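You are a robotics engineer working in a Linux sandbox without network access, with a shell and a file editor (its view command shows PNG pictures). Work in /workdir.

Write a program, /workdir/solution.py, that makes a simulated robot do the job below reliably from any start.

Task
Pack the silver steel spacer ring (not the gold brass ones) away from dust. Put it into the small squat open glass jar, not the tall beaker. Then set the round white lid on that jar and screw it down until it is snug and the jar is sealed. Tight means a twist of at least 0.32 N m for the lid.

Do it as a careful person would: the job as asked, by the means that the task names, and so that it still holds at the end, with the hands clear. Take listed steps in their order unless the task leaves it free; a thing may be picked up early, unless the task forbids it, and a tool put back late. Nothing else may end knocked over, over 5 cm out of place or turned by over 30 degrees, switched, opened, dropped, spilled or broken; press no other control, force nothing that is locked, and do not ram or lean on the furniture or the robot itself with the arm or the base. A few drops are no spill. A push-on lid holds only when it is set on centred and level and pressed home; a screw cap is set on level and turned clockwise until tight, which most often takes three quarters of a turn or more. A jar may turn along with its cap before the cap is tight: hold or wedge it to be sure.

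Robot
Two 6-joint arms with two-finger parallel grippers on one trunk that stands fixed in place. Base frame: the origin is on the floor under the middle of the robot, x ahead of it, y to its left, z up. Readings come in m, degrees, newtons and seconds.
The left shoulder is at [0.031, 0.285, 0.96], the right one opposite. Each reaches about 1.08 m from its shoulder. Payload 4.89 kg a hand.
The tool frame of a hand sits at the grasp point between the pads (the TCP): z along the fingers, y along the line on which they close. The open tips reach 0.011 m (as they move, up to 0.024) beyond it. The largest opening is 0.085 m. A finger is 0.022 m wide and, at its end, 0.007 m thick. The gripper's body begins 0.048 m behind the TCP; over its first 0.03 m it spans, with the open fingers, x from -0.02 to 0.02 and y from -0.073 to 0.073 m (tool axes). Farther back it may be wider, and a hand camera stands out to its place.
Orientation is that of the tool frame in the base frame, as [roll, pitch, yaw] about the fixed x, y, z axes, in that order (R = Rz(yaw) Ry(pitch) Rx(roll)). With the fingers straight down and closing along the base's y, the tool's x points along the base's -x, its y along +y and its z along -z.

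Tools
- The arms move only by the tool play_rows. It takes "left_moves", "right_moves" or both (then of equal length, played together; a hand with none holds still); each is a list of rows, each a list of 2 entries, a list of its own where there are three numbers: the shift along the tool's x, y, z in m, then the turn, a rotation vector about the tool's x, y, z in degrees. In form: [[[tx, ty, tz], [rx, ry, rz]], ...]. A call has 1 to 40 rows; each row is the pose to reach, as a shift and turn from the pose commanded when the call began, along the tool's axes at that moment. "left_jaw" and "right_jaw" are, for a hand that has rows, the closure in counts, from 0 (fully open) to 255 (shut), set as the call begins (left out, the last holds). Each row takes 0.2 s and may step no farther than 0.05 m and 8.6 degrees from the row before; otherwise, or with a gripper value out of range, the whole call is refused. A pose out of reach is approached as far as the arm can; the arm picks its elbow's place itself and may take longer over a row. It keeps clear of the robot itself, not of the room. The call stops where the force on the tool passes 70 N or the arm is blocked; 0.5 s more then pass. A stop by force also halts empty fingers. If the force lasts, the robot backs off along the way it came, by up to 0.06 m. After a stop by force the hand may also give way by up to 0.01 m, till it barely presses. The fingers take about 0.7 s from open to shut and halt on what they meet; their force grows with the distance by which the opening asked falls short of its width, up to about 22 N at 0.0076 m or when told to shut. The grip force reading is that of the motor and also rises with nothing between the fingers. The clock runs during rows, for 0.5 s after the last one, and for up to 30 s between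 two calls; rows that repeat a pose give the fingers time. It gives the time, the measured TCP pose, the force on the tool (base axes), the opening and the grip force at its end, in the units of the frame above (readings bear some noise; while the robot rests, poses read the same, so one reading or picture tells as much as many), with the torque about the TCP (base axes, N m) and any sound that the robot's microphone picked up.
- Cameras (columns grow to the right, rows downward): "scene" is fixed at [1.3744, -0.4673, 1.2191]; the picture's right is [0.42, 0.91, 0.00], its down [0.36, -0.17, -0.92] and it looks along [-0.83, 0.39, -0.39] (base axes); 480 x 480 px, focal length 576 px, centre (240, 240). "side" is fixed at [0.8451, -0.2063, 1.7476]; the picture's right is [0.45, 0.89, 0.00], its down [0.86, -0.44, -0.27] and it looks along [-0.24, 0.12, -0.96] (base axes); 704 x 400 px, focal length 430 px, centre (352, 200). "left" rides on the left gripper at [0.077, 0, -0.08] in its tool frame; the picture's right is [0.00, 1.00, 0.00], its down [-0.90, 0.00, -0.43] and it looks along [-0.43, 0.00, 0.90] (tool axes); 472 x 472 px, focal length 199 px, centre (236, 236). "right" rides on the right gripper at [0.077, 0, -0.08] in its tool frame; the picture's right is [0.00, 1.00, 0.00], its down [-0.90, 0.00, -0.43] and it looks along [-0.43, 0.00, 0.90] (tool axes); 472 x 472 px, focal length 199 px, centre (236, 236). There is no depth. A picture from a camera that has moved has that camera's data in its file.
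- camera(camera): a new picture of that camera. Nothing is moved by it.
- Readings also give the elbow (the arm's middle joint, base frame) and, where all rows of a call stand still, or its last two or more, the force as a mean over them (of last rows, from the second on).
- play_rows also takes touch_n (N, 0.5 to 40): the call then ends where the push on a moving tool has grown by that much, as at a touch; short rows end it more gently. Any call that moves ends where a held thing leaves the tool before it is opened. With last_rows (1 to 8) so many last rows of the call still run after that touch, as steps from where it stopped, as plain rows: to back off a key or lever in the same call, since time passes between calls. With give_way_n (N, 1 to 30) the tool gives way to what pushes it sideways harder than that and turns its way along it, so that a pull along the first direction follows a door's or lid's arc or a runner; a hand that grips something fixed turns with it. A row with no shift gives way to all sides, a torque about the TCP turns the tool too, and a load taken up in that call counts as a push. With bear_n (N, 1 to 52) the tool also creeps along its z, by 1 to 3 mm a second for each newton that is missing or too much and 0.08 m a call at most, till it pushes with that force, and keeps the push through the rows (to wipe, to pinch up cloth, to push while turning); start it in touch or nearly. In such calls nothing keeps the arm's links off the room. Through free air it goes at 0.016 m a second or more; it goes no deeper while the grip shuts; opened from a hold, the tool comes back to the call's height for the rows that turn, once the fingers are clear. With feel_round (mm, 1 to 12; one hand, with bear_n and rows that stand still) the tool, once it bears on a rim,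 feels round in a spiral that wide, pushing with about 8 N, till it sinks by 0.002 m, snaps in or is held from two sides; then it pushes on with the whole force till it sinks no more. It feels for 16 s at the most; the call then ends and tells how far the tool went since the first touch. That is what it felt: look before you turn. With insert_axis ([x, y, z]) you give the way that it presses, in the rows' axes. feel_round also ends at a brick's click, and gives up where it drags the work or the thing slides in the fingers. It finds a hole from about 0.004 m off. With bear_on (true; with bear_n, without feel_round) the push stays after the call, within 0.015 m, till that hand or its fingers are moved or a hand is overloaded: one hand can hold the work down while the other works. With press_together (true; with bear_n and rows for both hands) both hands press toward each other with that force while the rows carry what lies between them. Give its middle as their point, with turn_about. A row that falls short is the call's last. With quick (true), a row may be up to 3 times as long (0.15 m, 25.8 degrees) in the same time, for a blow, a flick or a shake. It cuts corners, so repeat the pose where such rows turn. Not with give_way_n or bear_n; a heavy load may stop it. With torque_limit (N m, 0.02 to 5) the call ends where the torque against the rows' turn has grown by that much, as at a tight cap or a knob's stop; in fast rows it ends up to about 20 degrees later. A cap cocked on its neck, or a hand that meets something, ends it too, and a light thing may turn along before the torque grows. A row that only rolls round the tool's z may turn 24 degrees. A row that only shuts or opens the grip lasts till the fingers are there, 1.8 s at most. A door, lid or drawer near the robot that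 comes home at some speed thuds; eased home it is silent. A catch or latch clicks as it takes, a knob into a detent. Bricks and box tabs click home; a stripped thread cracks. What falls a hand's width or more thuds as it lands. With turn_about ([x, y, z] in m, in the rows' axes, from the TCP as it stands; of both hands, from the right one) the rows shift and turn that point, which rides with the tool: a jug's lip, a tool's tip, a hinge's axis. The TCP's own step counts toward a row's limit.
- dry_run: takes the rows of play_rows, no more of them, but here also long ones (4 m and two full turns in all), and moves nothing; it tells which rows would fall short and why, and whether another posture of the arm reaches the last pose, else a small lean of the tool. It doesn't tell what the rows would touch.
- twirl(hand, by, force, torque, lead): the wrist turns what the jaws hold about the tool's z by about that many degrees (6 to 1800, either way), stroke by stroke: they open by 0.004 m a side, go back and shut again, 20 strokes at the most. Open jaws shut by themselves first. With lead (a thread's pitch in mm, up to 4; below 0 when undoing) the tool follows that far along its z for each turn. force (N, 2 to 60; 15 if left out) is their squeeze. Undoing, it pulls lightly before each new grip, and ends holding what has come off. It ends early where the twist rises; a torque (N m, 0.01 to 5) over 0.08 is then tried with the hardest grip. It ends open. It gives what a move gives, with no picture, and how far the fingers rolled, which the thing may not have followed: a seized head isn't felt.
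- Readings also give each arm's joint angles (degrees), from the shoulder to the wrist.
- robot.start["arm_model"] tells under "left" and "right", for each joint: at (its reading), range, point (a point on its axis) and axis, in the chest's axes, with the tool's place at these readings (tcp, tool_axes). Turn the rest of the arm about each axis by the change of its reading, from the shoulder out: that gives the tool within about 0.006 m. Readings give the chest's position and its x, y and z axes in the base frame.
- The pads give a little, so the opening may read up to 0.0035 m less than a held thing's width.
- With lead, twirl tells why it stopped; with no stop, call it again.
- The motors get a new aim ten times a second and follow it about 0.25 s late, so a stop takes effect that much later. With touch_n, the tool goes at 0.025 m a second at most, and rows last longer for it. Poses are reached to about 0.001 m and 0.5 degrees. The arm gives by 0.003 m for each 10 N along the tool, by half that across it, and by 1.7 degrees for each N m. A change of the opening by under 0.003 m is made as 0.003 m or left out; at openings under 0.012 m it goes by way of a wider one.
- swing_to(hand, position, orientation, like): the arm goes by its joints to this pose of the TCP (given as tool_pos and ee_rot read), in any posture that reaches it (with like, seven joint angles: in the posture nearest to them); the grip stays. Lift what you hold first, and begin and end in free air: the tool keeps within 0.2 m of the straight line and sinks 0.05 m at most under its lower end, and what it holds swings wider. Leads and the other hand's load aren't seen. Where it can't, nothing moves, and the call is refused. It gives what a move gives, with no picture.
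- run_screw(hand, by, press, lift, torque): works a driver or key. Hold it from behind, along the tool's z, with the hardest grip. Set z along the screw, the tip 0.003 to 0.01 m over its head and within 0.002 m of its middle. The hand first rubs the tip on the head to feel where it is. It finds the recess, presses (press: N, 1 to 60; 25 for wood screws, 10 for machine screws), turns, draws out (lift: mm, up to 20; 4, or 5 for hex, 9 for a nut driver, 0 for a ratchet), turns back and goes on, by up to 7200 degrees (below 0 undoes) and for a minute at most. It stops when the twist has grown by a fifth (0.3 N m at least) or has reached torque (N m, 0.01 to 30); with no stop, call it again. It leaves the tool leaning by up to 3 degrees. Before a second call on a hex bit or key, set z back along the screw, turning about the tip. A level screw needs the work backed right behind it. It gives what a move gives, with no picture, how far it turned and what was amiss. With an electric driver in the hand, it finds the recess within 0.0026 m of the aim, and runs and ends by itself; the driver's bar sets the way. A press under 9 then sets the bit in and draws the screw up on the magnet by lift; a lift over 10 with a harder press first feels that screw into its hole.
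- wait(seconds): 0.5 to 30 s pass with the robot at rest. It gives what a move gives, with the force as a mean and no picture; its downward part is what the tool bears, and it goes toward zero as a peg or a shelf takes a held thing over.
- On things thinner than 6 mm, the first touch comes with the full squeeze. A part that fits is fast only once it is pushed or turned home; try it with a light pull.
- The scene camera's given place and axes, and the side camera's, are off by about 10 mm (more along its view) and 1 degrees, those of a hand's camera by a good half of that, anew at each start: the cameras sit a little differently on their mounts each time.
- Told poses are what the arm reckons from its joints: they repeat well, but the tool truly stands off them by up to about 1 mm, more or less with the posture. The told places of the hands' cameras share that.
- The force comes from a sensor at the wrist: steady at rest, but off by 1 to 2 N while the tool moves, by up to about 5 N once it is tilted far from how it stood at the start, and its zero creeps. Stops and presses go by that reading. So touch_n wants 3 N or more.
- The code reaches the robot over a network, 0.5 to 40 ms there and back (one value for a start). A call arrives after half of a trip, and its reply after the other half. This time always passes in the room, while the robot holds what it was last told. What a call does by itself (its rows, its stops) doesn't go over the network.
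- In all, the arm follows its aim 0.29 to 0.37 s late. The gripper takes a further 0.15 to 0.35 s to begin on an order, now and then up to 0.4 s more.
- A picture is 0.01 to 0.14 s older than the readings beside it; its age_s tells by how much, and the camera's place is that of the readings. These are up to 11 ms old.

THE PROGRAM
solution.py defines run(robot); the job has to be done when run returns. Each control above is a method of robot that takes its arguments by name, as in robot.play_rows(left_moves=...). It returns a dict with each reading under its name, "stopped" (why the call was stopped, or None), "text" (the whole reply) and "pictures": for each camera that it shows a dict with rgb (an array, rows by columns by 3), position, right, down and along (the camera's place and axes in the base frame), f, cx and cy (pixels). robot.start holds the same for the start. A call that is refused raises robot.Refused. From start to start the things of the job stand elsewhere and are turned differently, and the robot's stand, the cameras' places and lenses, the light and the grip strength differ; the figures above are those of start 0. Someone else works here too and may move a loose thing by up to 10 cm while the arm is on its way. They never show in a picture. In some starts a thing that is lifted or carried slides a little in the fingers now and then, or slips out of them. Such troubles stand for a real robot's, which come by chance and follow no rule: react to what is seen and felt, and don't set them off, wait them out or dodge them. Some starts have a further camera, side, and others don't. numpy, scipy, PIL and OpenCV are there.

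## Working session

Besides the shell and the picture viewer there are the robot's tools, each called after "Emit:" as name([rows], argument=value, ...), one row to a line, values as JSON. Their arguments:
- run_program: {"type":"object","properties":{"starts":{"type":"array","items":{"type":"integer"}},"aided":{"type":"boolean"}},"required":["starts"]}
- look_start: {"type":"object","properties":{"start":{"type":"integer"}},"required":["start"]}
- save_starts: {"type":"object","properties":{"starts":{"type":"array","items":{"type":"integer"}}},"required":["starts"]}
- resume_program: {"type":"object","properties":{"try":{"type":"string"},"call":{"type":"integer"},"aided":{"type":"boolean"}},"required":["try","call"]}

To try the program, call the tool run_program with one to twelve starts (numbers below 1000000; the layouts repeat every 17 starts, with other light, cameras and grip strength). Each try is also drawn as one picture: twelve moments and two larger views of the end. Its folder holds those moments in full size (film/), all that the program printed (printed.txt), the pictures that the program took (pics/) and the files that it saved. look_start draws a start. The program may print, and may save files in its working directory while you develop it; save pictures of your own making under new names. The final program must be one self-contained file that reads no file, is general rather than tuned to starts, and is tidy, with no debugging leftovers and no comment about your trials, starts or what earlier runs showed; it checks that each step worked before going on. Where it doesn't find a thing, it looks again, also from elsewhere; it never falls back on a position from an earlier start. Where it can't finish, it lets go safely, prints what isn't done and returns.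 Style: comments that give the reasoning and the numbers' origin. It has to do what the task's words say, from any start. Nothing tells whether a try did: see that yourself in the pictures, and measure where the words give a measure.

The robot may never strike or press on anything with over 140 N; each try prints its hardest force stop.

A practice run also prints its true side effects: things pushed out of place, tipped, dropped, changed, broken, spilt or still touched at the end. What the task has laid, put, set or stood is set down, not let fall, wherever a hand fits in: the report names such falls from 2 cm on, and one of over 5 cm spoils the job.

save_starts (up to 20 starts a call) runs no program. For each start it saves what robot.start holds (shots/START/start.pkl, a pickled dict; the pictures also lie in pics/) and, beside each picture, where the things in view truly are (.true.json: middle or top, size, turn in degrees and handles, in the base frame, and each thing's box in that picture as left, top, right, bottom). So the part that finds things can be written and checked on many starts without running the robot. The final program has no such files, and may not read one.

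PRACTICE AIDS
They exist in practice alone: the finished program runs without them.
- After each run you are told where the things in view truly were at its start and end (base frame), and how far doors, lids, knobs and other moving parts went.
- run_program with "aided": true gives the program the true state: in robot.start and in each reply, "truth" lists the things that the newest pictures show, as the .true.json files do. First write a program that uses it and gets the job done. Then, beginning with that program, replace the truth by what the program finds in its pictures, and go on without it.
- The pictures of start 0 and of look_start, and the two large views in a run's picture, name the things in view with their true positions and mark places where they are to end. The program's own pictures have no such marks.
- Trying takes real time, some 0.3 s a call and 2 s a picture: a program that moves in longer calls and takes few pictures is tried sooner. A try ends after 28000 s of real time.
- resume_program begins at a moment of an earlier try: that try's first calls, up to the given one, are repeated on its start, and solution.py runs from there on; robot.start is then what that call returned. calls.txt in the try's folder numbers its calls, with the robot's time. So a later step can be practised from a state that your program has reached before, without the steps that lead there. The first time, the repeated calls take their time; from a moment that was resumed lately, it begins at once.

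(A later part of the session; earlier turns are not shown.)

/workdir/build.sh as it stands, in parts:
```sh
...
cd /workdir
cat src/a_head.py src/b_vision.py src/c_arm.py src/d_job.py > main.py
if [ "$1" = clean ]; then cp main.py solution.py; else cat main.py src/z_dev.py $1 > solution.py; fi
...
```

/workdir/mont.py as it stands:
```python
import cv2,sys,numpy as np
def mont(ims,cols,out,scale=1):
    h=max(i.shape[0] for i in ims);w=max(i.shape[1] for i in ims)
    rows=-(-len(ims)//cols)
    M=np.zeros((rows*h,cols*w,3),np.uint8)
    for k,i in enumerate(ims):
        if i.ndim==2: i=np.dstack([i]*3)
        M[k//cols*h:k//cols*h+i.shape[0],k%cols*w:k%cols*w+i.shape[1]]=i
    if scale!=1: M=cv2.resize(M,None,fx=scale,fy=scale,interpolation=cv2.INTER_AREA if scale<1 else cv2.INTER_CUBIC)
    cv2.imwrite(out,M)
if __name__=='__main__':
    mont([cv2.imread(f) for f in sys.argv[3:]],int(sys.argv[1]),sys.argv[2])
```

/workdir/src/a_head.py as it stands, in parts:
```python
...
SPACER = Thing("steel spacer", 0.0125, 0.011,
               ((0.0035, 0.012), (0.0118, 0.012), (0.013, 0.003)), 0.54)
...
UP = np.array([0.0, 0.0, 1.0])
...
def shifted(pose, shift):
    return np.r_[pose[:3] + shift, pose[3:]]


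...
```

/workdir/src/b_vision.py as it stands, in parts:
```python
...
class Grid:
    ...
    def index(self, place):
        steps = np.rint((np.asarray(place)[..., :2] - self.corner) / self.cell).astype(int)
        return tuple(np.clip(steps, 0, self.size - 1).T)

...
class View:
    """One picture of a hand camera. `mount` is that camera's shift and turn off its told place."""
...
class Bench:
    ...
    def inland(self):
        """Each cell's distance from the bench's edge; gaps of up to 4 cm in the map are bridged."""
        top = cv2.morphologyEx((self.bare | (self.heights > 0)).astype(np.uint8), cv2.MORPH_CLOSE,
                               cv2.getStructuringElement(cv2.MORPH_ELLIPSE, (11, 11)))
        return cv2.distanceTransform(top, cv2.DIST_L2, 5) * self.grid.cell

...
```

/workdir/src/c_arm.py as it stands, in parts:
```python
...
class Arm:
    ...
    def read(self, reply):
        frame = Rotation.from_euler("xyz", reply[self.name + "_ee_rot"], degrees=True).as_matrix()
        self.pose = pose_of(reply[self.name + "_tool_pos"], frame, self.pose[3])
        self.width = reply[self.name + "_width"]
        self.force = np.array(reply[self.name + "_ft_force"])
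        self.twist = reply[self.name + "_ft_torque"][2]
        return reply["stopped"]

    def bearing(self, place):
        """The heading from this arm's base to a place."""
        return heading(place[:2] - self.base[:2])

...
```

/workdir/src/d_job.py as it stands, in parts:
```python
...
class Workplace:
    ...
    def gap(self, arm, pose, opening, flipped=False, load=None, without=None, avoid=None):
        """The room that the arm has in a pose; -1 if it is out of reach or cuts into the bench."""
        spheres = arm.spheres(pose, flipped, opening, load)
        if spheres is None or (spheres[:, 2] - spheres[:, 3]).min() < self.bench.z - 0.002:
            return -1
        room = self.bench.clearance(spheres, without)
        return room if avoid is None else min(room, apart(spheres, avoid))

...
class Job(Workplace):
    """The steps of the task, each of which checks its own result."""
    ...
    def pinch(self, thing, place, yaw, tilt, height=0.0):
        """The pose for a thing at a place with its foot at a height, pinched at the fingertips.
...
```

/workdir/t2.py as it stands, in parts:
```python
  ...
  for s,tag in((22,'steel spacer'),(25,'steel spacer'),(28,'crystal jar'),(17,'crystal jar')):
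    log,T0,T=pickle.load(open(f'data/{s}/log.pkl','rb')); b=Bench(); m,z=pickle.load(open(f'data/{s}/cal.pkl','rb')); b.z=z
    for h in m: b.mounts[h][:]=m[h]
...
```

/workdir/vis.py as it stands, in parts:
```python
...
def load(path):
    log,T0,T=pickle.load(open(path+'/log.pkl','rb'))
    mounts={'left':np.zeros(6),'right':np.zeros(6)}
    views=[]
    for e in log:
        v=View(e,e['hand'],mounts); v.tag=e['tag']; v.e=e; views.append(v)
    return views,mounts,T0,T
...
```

```bash
cd /workdir; cut -c1-230 runs/011_start0/dev.txt | head -120
```

```text
   1.5     play l 1 {'left_jaw': 0} [0.5302 0.1819 1.0844] [180.0, 0.0, 180.0] F [0.0, 0.2, -0.3] Tz -0.01 w 0.0852 0.0 
   1.5 > views_from left
   6.1 = guess_level 0.7657940008390853 cpu 0.3
   6.1 = calibrate (True, np.float64(0.7633), array([-0.4,  0.2,  0.3, -0. , -4.3, -5.4, -0. ,  0. ,  0. ,  0. ,  0. ,  0. ])) cpu 0.2
   6.1 > views_from left
  26.3 = calibrate (True, np.float64(0.7642), array([ -1. ,   4.7,   2.7,   0.4, -11.7,  -3.9,   0. ,   0. ,   0. ,   0. ,   0. ,   0. ])) cpu 1.0
  26.3   see steel spacer 7 0.55 [('0.47', '1.022 0.111'), ('0.42', '1.021 0.064'), ('0.37', '0.725 0.090'), ('0.33', '0.701 0.474')]
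  26.3   see lid 7 0.55 [('0.73', '0.899 -0.071'), ('0.17', '1.011 0.482')]
  26.3   see jar 7 0.55 [('0.44', 'ERR -4.1 -1.0'), ('0.36', '0.866 -0.054'), ('0.22', '0.973 0.074'), ('0.21', '1.080 0.292')]
  40.4     play l 19 {} [0.5304 0.1815 1.1244] [179.8, 0.0, -179.9] F [-0.1, -0.2, 0.1] Tz -0.01 w 0.0852 0.0 
  41.2     play r 1 {'right_jaw': 0} [ 0.5691 -0.3058  1.1175] [-180.0, 0.0, -180.0] F [0.6, 0.0, -0.3] Tz 0.0 w 0.0852 0.1 
  41.2 > views_from right
  45.8 = calibrate (True, np.float64(0.7614), array([ -1. ,   3.5,   5.1,   0.3, -11.8,  -3.8,   0.1,   2.5,  -2.2,  -2.7,   5.6,   4.1])) cpu 0.3
  45.8 > views_from right
  65.8 = calibrate (True, np.float64(0.7587), array([ -1. ,   2.3,   7.4,   0.3, -11.8,  -3.7,   7.1,  -0.5,  -6.8,   6.7,   5.6,   5.3])) cpu 1.0
  65.8   see steel spacer 7 0.55 [('0.77', 'ERR 0.6 0.5'), ('0.51', '0.987 -0.399'), ('0.46', '1.025 -0.134'), ('0.43', '1.102 -0.047')]
  65.8   see lid 7 0.55 [('0.68', '0.899 -0.070'), ('0.11', '0.560 0.113')]
  65.8   see jar 7 0.55 [('0.40', '0.874 -0.085'), ('0.32', 'ERR -2.6 -6.0'), ('0.26', '1.055 -0.065'), ('0.24', '0.952 -0.396')]
  78.6     play r 19 {} [ 0.5692 -0.3057  1.1579] [-179.8, -0.1, 179.7] F [0.4, -0.4, 0.2] Tz 0.01 w 0.0852 0.0 
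  78.6 > let_go
  79.9     play l 3 {} [0.5303 0.1814 1.1244] [179.8, 0.1, -179.9] F [-0.3, 0.3, 0.0] Tz 0.0 w 0.0852 0.0 
  81.1     play r 3 {} [ 0.5692 -0.3056  1.1578] [-179.8, -0.1, 179.8] F [0.3, -0.1, 0.2] Tz 0.01 w 0.0852 0.1 
  81.1 > pack
  81.1 > scan [ 0.8146 -0.3995]
  82.0     play r 1 {'right_jaw': 0} [ 0.5692 -0.3056  1.1578] [-179.8, -0.1, 179.8] F [0.3, 0.0, 0.1] Tz 0.01 w 0.0852 0.0 
  82.0 > travel right [   0.8146   -0.3995    0.9887 -138.437     0.        0.    ]
  84.9     play l 11 {} [0.4807 0.4202 1.0884] [-179.9, 0.1, -179.9] F [-0.3, 0.4, 0.1] Tz 0.0 w 0.0852 0.1 
  89.9     play r 22 {} [ 0.8148 -0.3986  0.9885] [-179.8, -0.2, 41.7] F [0.3, 0.2, -0.4] Tz 0.0 w 0.0852 0.0 
  89.9 > views_from right
 107.7 = calibrate (True, np.float64(0.759), array([ -1. ,   2.4,   7.1,   0.3, -11.8,  -3.7,   7. ,  -0.7,  -7.2,   6.2,   5.7,   5.6])) cpu 1.1
 107.7   see steel spacer 9 0.42 [('0.63', 'ERR 0.2 0.0'), ('0.43', '0.989 -0.399'), ('0.40', '1.027 -0.710'), ('0.40', '1.046 -0.230')]
 107.7   see lid 9 0.42 [('0.51', 'ERR -2.2 -5.9')]
 107.7   see jar 9 0.42 [('0.32', '0.887 -0.104'), ('0.23', '0.964 -0.401'), ('0.21', '1.041 -0.348'), ('0.19', '1.023 -0.691')]
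 107.7   see steel spacer 9 0.03 [('0.68', 'ERR -0.1 -0.0')]
 107.7 > scan [0.7259 0.131 ]
 119.6     play l 1 {'left_jaw': 0} [0.4807 0.4201 1.0884] [-179.9, 0.1, -179.9] F [-0.7, 0.1, -0.1] Tz 0.0 w 0.0852 0.0 
 119.6 > travel left [  0.7259   0.131    0.989  116.546    0.       0.    ]
 124.6     play r 22 {} [ 0.4806 -0.4194  1.09  ] [-179.9, -0.3, -180.0] F [0.0, -0.1, -0.1] Tz 0.01 w 0.0852 0.0 
 129.1     play l 19 {} [0.7247 0.1303 0.9881] [-180.0, 0.3, -63.8] F [-0.4, 0.4, -0.2] Tz 0.01 w 0.0852 0.0 
 129.1 > views_from left
 146.9 = calibrate (True, np.float64(0.7594), array([ -0.8,   2.1,   8.2,   0.3, -12.2,  -3.7,   6.9,  -0.6,  -7.4,   6.2,   5.9,   5.3])) cpu 1.1
 146.9   see steel spacer 9 0.42 [('0.41', '1.021 0.110'), ('0.34', '1.021 0.064'), ('0.30', '0.735 0.136'), ('0.29', '0.999 0.136')]
 146.9   see lid 9 0.42 [('0.80', 'ERR 0.3 -0.2')]
 146.9   see jar 9 0.42 [('0.64', 'ERR -0.5 -0.7'), ('0.25', '0.880 -0.048'), ('0.23', '0.997 0.076'), ('0.20', '0.998 0.130')]
 146.9   see jar 9 0.03 [('0.71', 'ERR -0.4 -0.8')]
 146.9 = plan_carry ('right', array([ 0.8139, -0.4   ,  0.7868, -7.474 ,  0.    ,  0.    ]), np.float64(0.0158)) cpu 0.1
 146.9 > pick right steel spacer [ 0.8139 -0.4     0.7868 -7.474   0.      0.    ]
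 157.5     play r 1 {'right_jaw': 147} [ 0.4805 -0.4193  1.0901] [-179.9, -0.3, -180.0] F [0.1, -0.2, -0.2] Tz 0.01 w 0.0364 0.1 
 157.5 > travel right [ 0.8387 -0.4033  0.8218 -7.474   0.      0.    ] False
 163.2     play l 25 {} [0.4789 0.42   1.0879] [-179.5, -0.1, 179.8] F [-0.4, -0.2, -0.3] Tz -0.02 w 0.0852 0.0 
 167.4     play r 18 {} [ 0.8393 -0.4047  0.8231] [-179.8, 0.1, 172.2] F [0.2, 0.0, -0.2] Tz 0.0 w 0.0364 0.1 
 167.4   see steel spacer 1 0.008 [('0.73', 'ERR 1.0 -0.6')]
 167.4 = sight ('steel spacer', array([ 0.815 , -0.4006,  0.7868, -7.474 ,  0.    ,  0.    ]), 'cer [ 0.814 -0.4    0.765] y159 t0 jar [0.73  0.132 0.786] y-114 t0 lid [ 0.9   -0.07   0.766] y-90 t0') cpu 0.1
 168.7     play r 3 {} [ 0.8151 -0.4005  0.8164] [-179.8, 0.2, 172.7] F [0.4, 0.1, -0.5] Tz 0.01 w 0.0364 0.1 
 171.1     play r 9 {'touch_n': 5} [ 0.8153 -0.4002  0.7912] [179.5, -0.2, 172.7] F [0.5, -0.1, -0.4] Tz 0.01 w 0.0364 0.2 
 174.2     play r 18 {'touch_n': 4} [ 0.8151 -0.401   0.7829] [-179.9, 0.1, 172.7] F [0.3, -0.1, 0.1] Tz 0.0 w 0.0364 0.2 ["stopped in row 13 (right hand): the force on the tool changed by as much as was asked; the commanded pose 
 174.2 = feel_down 0.0006707526999568669 cpu 0.0
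 174.2 = felt_at ((np.float64(0.760023076923077),), np.float64(0.76)) cpu 0.1
 175.7     play r 4 {} [ 0.8149 -0.4009  0.7869] [-179.8, 0.1, 172.2] F [0.3, -0.1, -0.2] Tz 0.0 w 0.0364 0.0 
 177.0     play r 1 {'right_jaw': 255} [ 0.8141 -0.4004  0.7871] [-180.0, -0.4, 172.2] F [-0.1, 0.1, -0.6] Tz 0.0 w 0.0244 21.8 
 177.0 > travel right [ 0.7503  0.1434  0.9161 30.4625 -0.      0.4   ] False
 184.7     play r 35 {} [0.7494 0.1435 0.9162] [-179.9, -0.2, -149.5] F [0.5, -0.4, -0.9] Tz 0.02 w 0.0244 21.2 
 184.7   see jar 1 0.008 [('0.71', 'ERR 1.3 0.7')]
 184.7 = sight ('jar', array([ 0.7304,  0.1322,  0.8361, 30.4625, -0.    ,  0.4   ]), 'cer [0.749 0.144 0.895] y-162 t0 jar [0.73  0.132 0.786] y-114 t0 lid [ 0.9   -0.07   0.766] y-90 t0') cpu 0.1
 186.4     play r 5 {} [0.7301 0.1317 0.8611] [-179.9, -0.2, -149.5] F [0.2, -0.1, -0.8] Tz 0.01 w 0.0244 21.9 
 188.4     play r 7 {'touch_n': 5} [0.7309 0.1328 0.8426] [-179.9, -0.2, -149.5] F [0.2, 0.1, 0.0] Tz -0.01 w 0.0244 21.9 
 191.2     play r 14 {'touch_n': 4} [0.7306 0.1322 0.8368] [179.7, -0.5, -149.5] F [0.2, 0.2, 0.9] Tz 0.02 w 0.0244 22.0 ["stopped in row 11 (right hand): the force on the tool changed by as much as was asked; the commanded pose n
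 191.2 = feel_down 0.0006999999999999229 cpu 0.0
 192.4     play r 3 {} [0.7305 0.1321 0.8377] [179.7, -0.5, -149.5] F [0.0, 0.2, -0.8] Tz 0.01 w 0.0244 21.6 
 192.4 > release right 0.05
 193.8     play r 1 {'right_jaw': 147} [0.7306 0.1322 0.8378] [180.0, -0.9, -149.5] F [0.1, -0.2, -0.2] Tz -0.01 w 0.0364 0.1 
 195.5     play r 5 {} [0.7306 0.1326 0.888 ] [180.0, -0.7, -149.5] F [0.2, 0.1, -0.4] Tz 0.0 w 0.0364 0.0 
 195.5   see steel spacer 1 0.014 [('0.75', 'ERR 0.9 0.7')]
 195.5 > let_go
 196.8     play l 3 {} [0.4793 0.4198 1.0871] [-179.5, 0.0, -179.7] F [-0.2, 0.3, -0.4] Tz 0.0 w 0.0852 0.0 
 198.0     play r 3 {} [0.7308 0.1324 0.8902] [-180.0, -0.8, -149.5] F [0.4, 0.0, -0.6] Tz 0.0 w 0.0364 0.0 
 198.0 > cover
 198.0 > scan [ 0.8987 -0.0709]
 199.7     play r 1 {'right_jaw': 0} [0.7307 0.1325 0.8901] [-180.0, -0.8, -149.5] F [0.1, 0.2, -0.4] Tz -0.01 w 0.0848 0.0 
 199.7 > travel right [  0.8613  -0.0865   0.99   162.6042  -6.4279   7.6604]
 205.2     play r 24 {} [ 0.8608 -0.0872  0.9891] [-173.5, -7.6, -17.9] F [0.9, -0.2, 0.2] Tz 0.01 w 0.0848 0.1 
 205.2 > views_from right
 224.6 = calibrate (True, np.float64(0.76), array([ -0.8,   2.4,   7.7,   0.2, -12. ,  -4.1,   7. ,  -0.2,  -8.6,   6.1,   5.9,   4.8])) cpu 1.2
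 224.6   see lid 9 0.42 [('0.50', 'ERR 0.8 0.6')]
 224.6   see jar 9 0.42 [('0.51', 'ERR 1.0 -4.7'), ('0.23', '1.075 -0.055'), ('0.22', '0.993 -0.137'), ('0.18', '0.984 0.111')]
 224.6   see lid 9 0.03 [('0.57', 'ERR 0.8 0.3')]
 224.6 = plan_carry ('right', array([  0.8996,  -0.0702,   0.7874,  23.6251,   0.    , -10.    ]), np.float64(0.0168)) cpu 0.1
 224.6 > pick right lid [  0.8996  -0.0702   0.7874  23.6251   0.     -10.    ]
 233.4     play r 1 {'right_jaw': 90} [ 0.8612 -0.0863  0.9899] [173.7, -7.6, 63.1] F [0.8, -0.4, -0.1] Tz 0.0 w 0.0548 0.0 
 233.4 > travel right [  0.9225  -0.0602   0.8374  23.6251   0.     -10.    ] False
 233.4 ! travel Hitch('no clear way for the right arm')
 233.4 ! sight Hitch('no clear way for the right arm')
 233.4 ! pick Hitch('no clear way for the right arm')
 233.4 ! cover Hitch('no clear way for the right arm')
 233.4 > let_go
 234.7     play l 3 {} [0.4793 0.4198 1.0871] [-179.5, 0.0, -179.7] F [0.2, 0.3, 0.1] Tz -0.02 w 0.0852 0.1 
 235.9     play r 3 {} [ 0.8612 -0.0863  0.9899] [173.7, -7.6, 63.1] F [0.7, -0.4, -0.2] Tz 0.01 w 0.0548 0.1 
 235.9 > cover
 235.9 = plan_carry ('right', array([  0.8996,  -0.0702,   0.7874,  23.6251,   0.    , -10.    ]), np.float64(0.0168)) cpu 0.0
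 235.9 > pick right lid [  0.8996  -0.0702   0.7874  23.6251   0.     -10.    ]
 236.8     play r 1 {'right_jaw': 90} [ 0.8612 -0.0863  0.9899] [173.7, -7.6, 63.1] F [0.8, -0.4, 0.1] Tz 0.01 w 0.0548 0.1 
 236.8 > travel right [  0.9225  -0.0602   0.8374  23.6251   0.     -10.    ] False
 236.8 ! travel Hitch('no clear way for the right arm')
 236.8 ! sight Hitch('no clear way for the right arm')
 236.8 ! pick Hitch('no clear way for the right arm')
 236.8 ! cover Hitch('no clear way for the right arm')
 236.8 > let_go
 238.1     play l 3 {} [0.4793 0.4198 1.0871] [-179.5, 0.0, -179.7] F [0.1, 0.4, -0.1] Tz -0.02 w 0.0852 0.1 
 239.3     play r 3 {} [ 0.8612 -0.0863  0.9899] [173.7, -7.6, 63.1] F [0.8, -0.5, -0.1] Tz 0.02 w 0.0548 0.1 
 239.3 > cover
 239.3 = plan_carry ('right', array([  0.8996,  -0.0702,   0.7874,  23.6251,   0.    , -10.    ]), np.float64(0.0168)) cpu 0.0
 239.3 > pick right lid [  0.8996  -0.0702   0.7874  23.6251   0.     -10.    ]
 240.2     play r 1 {'right_jaw': 90} [ 0.8612 -0.0863  0.9899] [173.7, -7.6, 63.1] F [0.9, -0.6, 0.2] Tz 0.02 w 0.0548 0.0 
 240.2 > travel right [  0.9225  -0.0602   0.8374  23.6251   0.     -10.    ] False
 240.2 ! travel Hitch('no clear way for the right arm')
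 240.2 ! sight Hitch('no clear way for the right arm')
 240.2 ! pick Hitch('no clear way for the right arm')
 240.2 ! cover Hitch('no clear way for the right arm')
 240.2 > let_go
 241.4     play l 3 {} [0.4793 0.4198 1.0871] [-179.5, 0.0, -179.7] F [0.3, 0.6, -0.2] Tz -0.02 w 0.0852 0.0 
```

```bash
cd /workdir && grep -h END runs/011_*/dev.txt | cut -c1-250; sed -n '/> cover/,$p' runs/011_start1/dev.txt | grep -v "calibrate\|views_from" | cut -c1-210 | head -60; echo; grep  "see steel\|sight\|plan_carry\|travel" runs/011_start5/dev.txt | cut -c1-200 | head -20;  grep  "see steel\|sight\|plan_carry\|scan\|guess\|calib" runs/011_start8/dev.txt | cut -c1-200 | head -20
```

```text
 254.1 END cer [0.73  0.132 0.769] y-172 t0 jar [0.73  0.132 0.786] y-114 t0 lid [ 0.9   -0.07   0.766] y-90 t0 real 419.0999662876129 cpu 53.529800983
 436.8 END cer [0.894 0.173 0.769] y-134 t0 jar [0.895 0.172 0.786] y-150 t0 lid [0.879 0.085 0.766] y-93 t0 real 811.3418941497803 cpu 99.713870794
 386.6 END cer [ 0.588 -0.1    0.765] y-19 t0 jar [0.246 0.15  0.786] y131 t0 lid [0.4   0.13  0.766] y-90 t0 real 651.5053625106812 cpu 99.657405537
 291.5 END cer [0.961 0.631 0.765] y-15 t0 jar [0.594 0.59  0.786] y158 t0 lid [0.721 0.693 0.766] y-45 t0 real 504.8546874523163 cpu 83.888958472
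 182.6 > cover
 182.6 > scan [ 0.9484 -0.0179]
 183.6     play r 1 {'right_jaw': 0} [ 0.4802 -0.4192  1.0899] [-179.8, 0.0, -179.9] F [-0.5, -0.1, 0.1] Tz 0.01 w 0.0853 0.2 
 183.6 > travel right [   0.8721   -0.0524    0.9898 -115.6448   12.8558   15.3209]
 188.1     play l 19 {} [0.4803 0.4194 1.0909] [179.9, -0.1, 180.0] F [0.7, -0.1, -0.2] Tz -0.01 w 0.0364 0.1 
 192.9     play r 21 {} [ 0.8721 -0.0526  0.9898] [167.0, -15.1, 66.1] F [-0.5, -0.9, -0.2] Tz 0.03 w 0.0853 0.0 
 212.5   see lid 9 0.42 [('0.68', 'ERR 0.6 -0.4')]
 212.5   see jar 9 0.42 [('0.50', 'ERR -0.4 -3.5'), ('0.23', '0.940 -0.029'), ('0.20', '1.120 -0.008'), ('0.17', '1.072 -0.181')]
 212.5   see lid 9 0.03 [('0.74', 'ERR 0.5 -0.5')]
 212.5 = plan_carry ('left', array([  0.9442,  -0.0186,   0.7882, -17.3241,   0.    , -30.    ]), np.float64(0.0239)) cpu 0.1
 212.5 > pick left lid [  0.9442  -0.0186   0.7882 -17.3241   0.     -30.    ]
 223.7     play l 1 {'left_jaw': 90} [0.4804 0.419  1.091 ] [179.9, -0.1, 180.0] F [0.0, 0.7, -0.8] Tz -0.02 w 0.0556 0.1 
 223.7 > travel left [  0.9681  -0.026    0.8232 -17.3241   0.     -30.    ] False
 230.0     play r 28 {} [ 0.4804 -0.4202  1.0911] [-179.7, 0.0, -179.9] F [0.1, 0.2, -0.5] Tz 0.01 w 0.0853 0.0 
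 235.6     play l 25 {} [ 0.9686 -0.0251  0.8229] [180.0, 30.0, 163.0] F [0.1, 1.3, -0.6] Tz -0.08 w 0.0556 0.0 
 235.6   see lid 1 0.008 [('0.52', 'ERR -0.7 1.6')]
 235.6 = sight ('lid', array([  0.943 ,  -0.0165,   0.7882, -17.3241,   0.    , -30.    ]), 'cer [0.895 0.173 0.769] y-133 t0 jar [0.895 0.172 0.786] y-150 t0 lid [ 0.95  -0.02   0.766] y-90 t0') cpu 0.1
 236.9     play l 3 {} [ 0.9426 -0.0163  0.819 ] [180.0, 30.0, 162.5] F [0.5, 1.0, -0.6] Tz -0.07 w 0.0556 0.1 
 239.4     play l 9 {'touch_n': 5} [ 0.9434 -0.0168  0.791 ] [180.0, 30.0, 162.5] F [0.5, 1.1, -1.3] Tz -0.06 w 0.0556 0.0 
 242.7     play l 18 {'touch_n': 4} [ 0.9433 -0.0167  0.7822] [180.0, 30.0, 163.0] F [0.1, 0.6, 0.1] Tz -0.02 w 0.0556 0.1 ["stopped in row 14 (left hand): the force on the tool changed by as much as was asked;
 242.7 = feel_down -0.0002536615295232192 cpu 0.0
 242.7 = felt_at ((np.float64(0.7595660204728186),), np.float64(0.7596)) cpu 0.1
 244.3     play l 4 {} [ 0.9427 -0.0162  0.7879] [180.0, 30.0, 162.5] F [0.0, 1.0, -1.2] Tz -0.07 w 0.0556 0.0 
 246.4     play l 1 {'left_jaw': 255} [ 0.9427 -0.0163  0.788 ] [180.0, 30.0, 162.5] F [0.2, 1.2, -1.3] Tz -0.07 w 0.0437 32.8 
 246.4 > travel left [  0.9119   0.1712   0.8695  -7.4703   0.     -30.    ] False
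 250.6     play l 17 {} [0.9118 0.1712 0.8691] [-179.9, 30.1, 172.7] F [0.2, 0.0, -0.6] Tz 0.02 w 0.0437 32.9 
 250.6   see jar 1 0.008 [('0.53', 'ERR -0.2 2.0')]
 250.6 = sight ('jar', array([  0.888 ,   0.1749,   0.8345,  -7.4703,   0.    , -30.    ]), 'cer [0.895 0.173 0.769] y-133 t0 jar [0.895 0.172 0.786] y-150 t0 lid [0.92  0.17  0.848] y-80 t0') cpu 0.1
 252.1     play l 4 {} [0.8885 0.1755 0.8594] [-179.9, 30.1, 172.7] F [0.7, 1.1, -1.1] Tz -0.05 w 0.0437 32.8 
 254.1     play l 7 {'touch_n': 5} [0.8877 0.1748 0.8418] [179.8, 29.7, 172.0] F [0.3, 0.9, -1.1] Tz -0.05 w 0.0437 32.2 
 255.7     play l 15 {'touch_n': 4} [0.8878 0.1747 0.841 ] [179.8, 29.7, 172.0] F [1.0, 1.3, 0.0] Tz -0.07 w 0.0437 32.7 ["stopped in row 5 (left hand): the force on the tool changed by as much as was asked; th
 255.7 = feel_down 0.00649999999999995 cpu 0.0
 257.4     play l 5 {} [0.8875 0.1748 0.8639] [-179.9, 30.1, 172.7] F [0.7, 0.7, -0.6] Tz -0.05 w 0.0437 32.5 
 257.4 > forget jar [0.8948 0.174 ]
 257.4 > scan [0.8948 0.174 ]
 257.4 > travel left [  0.8948   0.174    0.9896 123.5794   0.       0.    ]
 263.1     play l 25 {} [0.8948 0.1741 0.9903] [179.9, -0.2, -56.4] F [-0.3, 0.4, -1.0] Tz -0.01 w 0.0437 32.5 
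 281.0   see lid 9 0.42 []
 281.0   see jar 9 0.42 [('0.63', 'ERR -0.0 1.3'), ('0.29', '1.068 0.178'), ('0.25', '1.066 0.122'), ('0.22', '1.124 0.022')]
 281.0   see jar 9 0.03 [('0.71', 'ERR -0.3 1.2')]
 281.0 > travel left [ 0.9029  0.1721  0.9591 -7.4722  0.1     0.1   ] False
 293.5     play l 23 {} [0.9024 0.1721 0.9591] [-179.9, 0.2, 172.5] F [0.5, 1.0, -0.6] Tz 0.02 w 0.0437 32.5 
 293.5   see jar 1 0.008 [('0.73', 'ERR -0.4 1.2')]
 293.5 = sight ('jar', array([ 0.9028,  0.1721,  0.8341, -7.4722,  0.1   ,  0.1   ]), 'cer [0.895 0.173 0.769] y-133 t0 jar [0.895 0.172 0.786] y-150 t0 lid [0.899 0.172 0.936] y-82 t30') cpu 0.1
 295.7     play l 7 {} [0.9031 0.1728 0.8591] [179.8, -0.2, 172.5] F [0.7, 0.2, 0.0] Tz 0.01 w 0.0437 33.2 
 297.2     play l 7 {'touch_n': 5} [0.9029 0.1727 0.8513] [179.7, 0.1, 172.5] F [1.0, 0.5, -0.8] Tz 0.01 w 0.0437 32.5 ["stopped in row 5 (left hand): the force on the tool changed by as much as was asked; the 
 297.2 = feel_down 0.017175242241840527 cpu 0.0
 298.7     play l 4 {} [0.9022 0.1717 0.864 ] [-179.9, -0.2, 172.5] F [0.6, 1.2, -0.3] Tz -0.01 w 0.0437 32.8 
 298.7 > forget jar [0.8946 0.1732]
 298.7 > scan [0.8946 0.1732]
 298.7 > travel left [  0.8946   0.1732   0.9896 123.5219   0.       0.    ]
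 303.6     play l 21 {} [0.8953 0.173  0.9898] [180.0, 0.2, -56.5] F [0.8, 0.2, -0.2] Tz -0.02 w 0.0437 32.6 
 321.6   see lid 9 0.42 []
 321.6   see jar 9 0.42 [('0.65', 'ERR -0.4 1.3'), ('0.30', '1.068 0.178'), ('0.26', '1.066 0.123'), ('0.21', '1.036 0.123')]
 321.6   see jar 9 0.03 [('0.72', 'ERR -0.8 1.1')]
 321.6 > travel left [ 0.9024  0.1721  0.9591 -7.4901 -0.1     0.    ] False
 336.5     play l 23 {} [0.9016 0.1716 0.9593] [179.9, 0.0, 172.3] F [-0.2, 0.4, -0.3] Tz 0.0 w 0.0437 32.1 
 336.5   see jar 1 0.008 [('0.73', 'ERR -0.9 0.6')]
 336.5 = sight ('jar', array([ 0.9023,  0.1716,  0.8341, -7.4901, -0.1   ,  0.    ]), 'cer [0.894 0.173 0.769] y-134 t0 jar [0.895 0.172 0.786] y-150 t0 lid [0.896 0.172 0.937] y-87 t32') cpu 0.1
 338.8     play l 8 {} [0.9025 0.1721 0.8589] [-179.8, 0.2, 172.8] F [0.1, 0.4, 0.2] Tz 0.0 w 0.0437 32.1 

  26.0   see steel spacer 7 0.55 [('0.48', '0.510 0.089'), ('0.44', '0.509 0.173')]
  64.7   see steel spacer 7 0.55 [('0.66', '0.507 0.107'), ('0.64', 'ERR -3.7 -0.4'), ('0.61', '0.508 0.065'), ('0.50', '0.601 0.153')]
  78.3 > travel right [   0.5843   -0.1004    1.0012 -108.6285    0.        0.    ]
 102.0   see steel spacer 9 0.42 [('0.55', 'ERR 0.2 -0.6'), ('0.46', '0.507 0.109'), ('0.44', '0.773 -0.331'), ('0.44', '0.507 0.066')]
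 102.0   see steel spacer 9 0.03 [('0.62', 'ERR 0.2 -0.6'), ('0.13', '0.562 -0.083')]
 110.7 > travel left [ 0.5031  0.0465  0.9948 99.8685  0.      0.    ]
 138.2   see steel spacer 9 0.42 [('0.55', '0.511 0.060'), ('0.50', '0.511 0.102'), ('0.50', '0.533 0.309'), ('0.49', 'ERR -0.2 0.2')]
 148.4 > travel left [   0.2509    0.15      0.9919 -194.7514    0.        0.    ]
 168.8   see steel spacer 9 0.42 [('0.42', '0.526 0.097'), ('0.40', '0.526 0.055'), ('0.36', '0.606 0.151'), ('0.34', '0.500 0.282')]
 168.8 = plan_carry ('left', array([ 0.5882, -0.1006,  0.7889, 74.41  ,  0.    ,  0.    ]), np.float64(0.0011)) cpu 0.4
 178.5 > travel left [ 0.5882 -0.1006  0.8689 74.41    0.      0.    ] False
 182.7   see steel spacer 1 0.008 [('0.31', 'ERR -0.4 -0.3')]
 182.7 = sight ('steel spacer', None, 'cer [ 0.588 -0.1    0.765] y-19 t0 jar [0.246 0.15  0.786] y131 t0 lid [0.4   0.13  0.766] y-90 t0') cpu 0.0
 186.2 > travel right [   0.5882   -0.1006    0.9914 -108.8355    0.        0.    ]
 212.7   see steel spacer 9 0.42 [('0.72', 'ERR 0.1 -0.7'), ('0.46', '0.508 0.068'), ('0.43', '0.775 -0.333'), ('0.42', '0.482 -0.207')]
 212.7   see steel spacer 9 0.03 [('0.76', 'ERR 0.1 -0.7'), ('0.14', '0.613 -0.085')]
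 212.7 = plan_carry ('left', array([ 0.5881, -0.1007,  0.7892, 74.3956,  0.    ,  0.    ]), np.float64(-0.0005)) cpu 0.4
 223.8 > travel left [ 0.5881 -0.1007  0.8692 74.3956  0.      0.    ] False
 234.5   see steel spacer 1 0.008 [('0.31', 'ERR 2.3 -4.9')]
 234.5 = sight ('steel spacer', None, 'cer [ 0.588 -0.1    0.765] y-19 t0 jar [0.246 0.15  0.786] y131 t0 lid [0.4   0.13  0.766] y-90 t0') cpu 0.1
   6.1 = guess_level 0.7667003419725597 cpu 0.2
   6.1 = calibrate (True, np.float64(0.765), array([ 0.3,  0.1, -0.2,  1.8, -0.9, -1.6,  0. ,  0. ,  0. ,  0. ,  0. ,  0. ])) cpu 0.2
  26.4 = calibrate (True, np.float64(0.7626), array([ 7.1, -1.3,  0.3,  8.5, -2.7,  2.6,  0. ,  0. ,  0. ,  0. ,  0. ,  0. ])) cpu 1.0
  26.4   see steel spacer 7 0.55 [('0.61', 'ERR -1.9 -0.3'), ('0.52', '0.680 0.905'), ('0.47', '0.713 0.873'), ('0.38', '0.674 0.981')]
  45.9 = calibrate (True, np.float64(0.7631), array([ 7.1, -1.2,  0. ,  8.5, -2.8,  2.7,  0. , -0.3,  0.3,  0.6, -0.6, -1.4])) cpu 0.3
  66.0 = calibrate (True, np.float64(0.7637), array([ 7.1, -0.9, -0.5,  8.4, -2.8,  2.8, -3.5, -3.8, -0.6,  3.2, -3.2, -2.3])) cpu 0.8
  66.0   see steel spacer 7 0.55 [('0.31', '0.870 0.394'), ('0.27', '0.788 0.383'), ('0.25', '0.921 0.342'), ('0.22', '0.853 0.307')]
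  80.3 > scan [0.9591 0.6307]
 110.5 = calibrate (True, np.float64(0.7636), array([ 7. , -1.5, -0.4,  7.6, -2.5,  2.8, -3.6, -3.9, -0.7,  3.1, -3. , -2. ])) cpu 1.0
 110.5   see steel spacer 9 0.42 [('0.77', 'ERR -0.6 -0.8'), ('0.46', '1.019 0.514'), ('0.41', '0.817 0.756'), ('0.41', '0.849 0.728')]
 110.5   see steel spacer 9 0.03 [('0.79', 'ERR -0.8 -0.8'), ('0.14', '0.930 0.637')]
 110.5 > scan [0.5949 0.5893]
 141.7 = calibrate (True, np.float64(0.7598), array([ 7. , -3. ,  2.9,  7.9, -2.3,  1.9, -3.6, -4.6, -0.8,  3.3, -3. , -2.2])) cpu 1.1
 141.7   see steel spacer 9 0.42 [('0.68', 'ERR -0.7 0.3'), ('0.43', '0.716 0.871'), ('0.38', '0.683 0.871'), ('0.35', '0.684 0.904')]
 141.7 = plan_carry None cpu 0.2
 141.7 = plan_carry None cpu 0.1
 153.2 > scan [0.9602 0.6302]
 176.6 = calibrate (True, np.float64(0.76), array([ 7. , -3. ,  2.9,  7.9, -2.4,  2.1, -3.6, -4.5, -0.8,  3.3, -3. , -2.2])) cpu 1.2
 176.6   see steel spacer 9 0.42 [('0.76', 'ERR 0.6 -0.4'), ('0.48', '1.020 0.513'), ('0.43', '0.819 0.757'), ('0.39', '0.846 0.857')]
 176.6   see steel spacer 9 0.03 [('0.79', 'ERR 0.5 -0.5'), ('0.13', '0.931 0.637')]
```

```bash
cd /workdir && cat > dv.py <<'E'
import pickle,time,sys,glob
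from mont import mont
exec(''.join(open(f).read() for f in('src/a_head.py','src/b_vision.py','src/c_arm.py','src/d_job.py')))
np.set_printoptions(precision=4,suppress=True,linewidth=220)
def loadrun(d):
    V,mounts,z,H,bare=pickle.load(open(d+'/log.pkl','rb'))
    class R: start=pickle.load(open('/workdir/shots/0/start.pkl','rb'))
    j=Job(R); b=j.bench; b.z=z; b.heights=H.astype(np.float32); b.bare=bare
    for h in mounts: b.mounts[h][:]=mounts[h]
    views=[]
    for e in V:
        e['rgb']=cv2.imdecode(e['rgb'],1); v=View(e,b.mounts[e['hand']],e['opening'],bool(e['load'])); v.e=e; views.append(v)
    return j,views
def showmap(b,c,r,scale=4):
    h=b.heights; im=cv2.applyColorMap(np.clip(h/0.22*255,0,255).astype(np.uint8),cv2.COLORMAP_TURBO); im[h<=0]=0; im[(h<=0)&(b.inland()>0)]=60; im[(h<=0)&b.bare]=90
    i,j=b.grid.index(np.array(c)); k=int(r/0.004); im[i,j]=255
    im=np.pad(im,((k,k),(k,k),(0,0)))
    return cv2.resize(im[i:i+2*k+1,j:j+2*k+1][::-1,::-1],None,fx=scale,fy=scale,interpolation=0)
E
cat > t3.py <<'E'
from dv import *
ims=[]
for s,c in((5,(0.588,-0.1)),(8,(0.961,0.631))):
    j,views=loadrun(f'runs/011_start{s}'); c=np.array(c)
    ims.append(showmap(j.bench,c,0.15,6)); ims.append(showmap(j.bench,c,0.9,1))
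    v=[v for v in views if v.e['tag']=='sight'] or views[-5:]
    ims.append(v[0].rgb[:,:,::-1])
    for arm in j.arms:
      for tilt in(0,10,-10,20):
        row=[]
        for a in range(-170,171,20):
            p=j.pinch(SPACER,c,arm.bearing(c)-9*arm.side+a,tilt)
            g=min(j.gap(arm,shifted(p,r*UP),0.036,without=SPACER) for r in(0,.02,.045,.07,.095)); row.append('  . ' if g==-1 else '%4d'%(g*1000))
        print(s,arm.name[0],'%3d'%tilt,''.join(row))
mont(ims,3,'v/m.png')
E
python3 t3.py
```

```text
5 l   0   .  -16  -8  -9  -8  -3  -6 -10 -15 -14 -16  -8  -9  -8  -1  -3 -10 -15
5 l  10   .   -9  -6  -6 -10 -10  -9 -12 -14 -13 -15 -13 -11   0  -9 -10 -15  . 
5 l -10   .  -15 -13 -11 -11 -12 -10 -15 -14 -14  -9  -6  -6 -10 -10 -10 -10 -11
5 l  20   .   -8  -3  -5 -12 -15 -12 -13 -15 -13 -15 -15 -14 -11 -14 -14 -15  . 
5 r   0   -8  -9  -3  -4  -9 -15 -15 -15  -8  -8  -9   0  -2  -9 -15 -15 -15  . 
5 r  10   -6 -10 -10  -7 -12 -11 -13 -14 -14 -11   0  -9  -9 -14 -14 -14 -11  . 
5 r -10  -11 -11 -12 -10 -14 -14 -14  -8  -7  -6 -10 -10  -9 -11 -11 -13 -14  . 
5 r  20   -3 -12 -15 -13 -13 -13 -12 -14 -15 -14 -12 -13 -14 -15 -15 -14 -12  . 
8 l   0   .   .   .   .   .   .   .   .   .   .   .   .   .   .   .   .   .   . 
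8 l  10   .   .   .   .   .  -18 -17 -23 -32 -36 -42 -38  .   .   .   .   .   . 
8 l -10  -36 -42 -38  .   .   .   .   .   .   .   .   .   .   .  -18 -17 -23  . 
8 l  20   .   .   .   .   .  -17 -18 -19 -31 -44 -55 -57  .   .   .   .   .   . 
8 r   0   .   .   .   .   .   .   .   .   .   .   .   .   .   .   .   .   .   . 
8 r  10   .   .   .   .   .   .   .   .   .   .   .   .   .   .   .   .   .   . 
8 r -10   .   .   .   .   .   .   .   .   .   .   .   .   .   .   .   .   .   . 
8 r  20   .   .   .   .   .   .   .   .   .   .   .   .   .   .   .   .   .   . 
```

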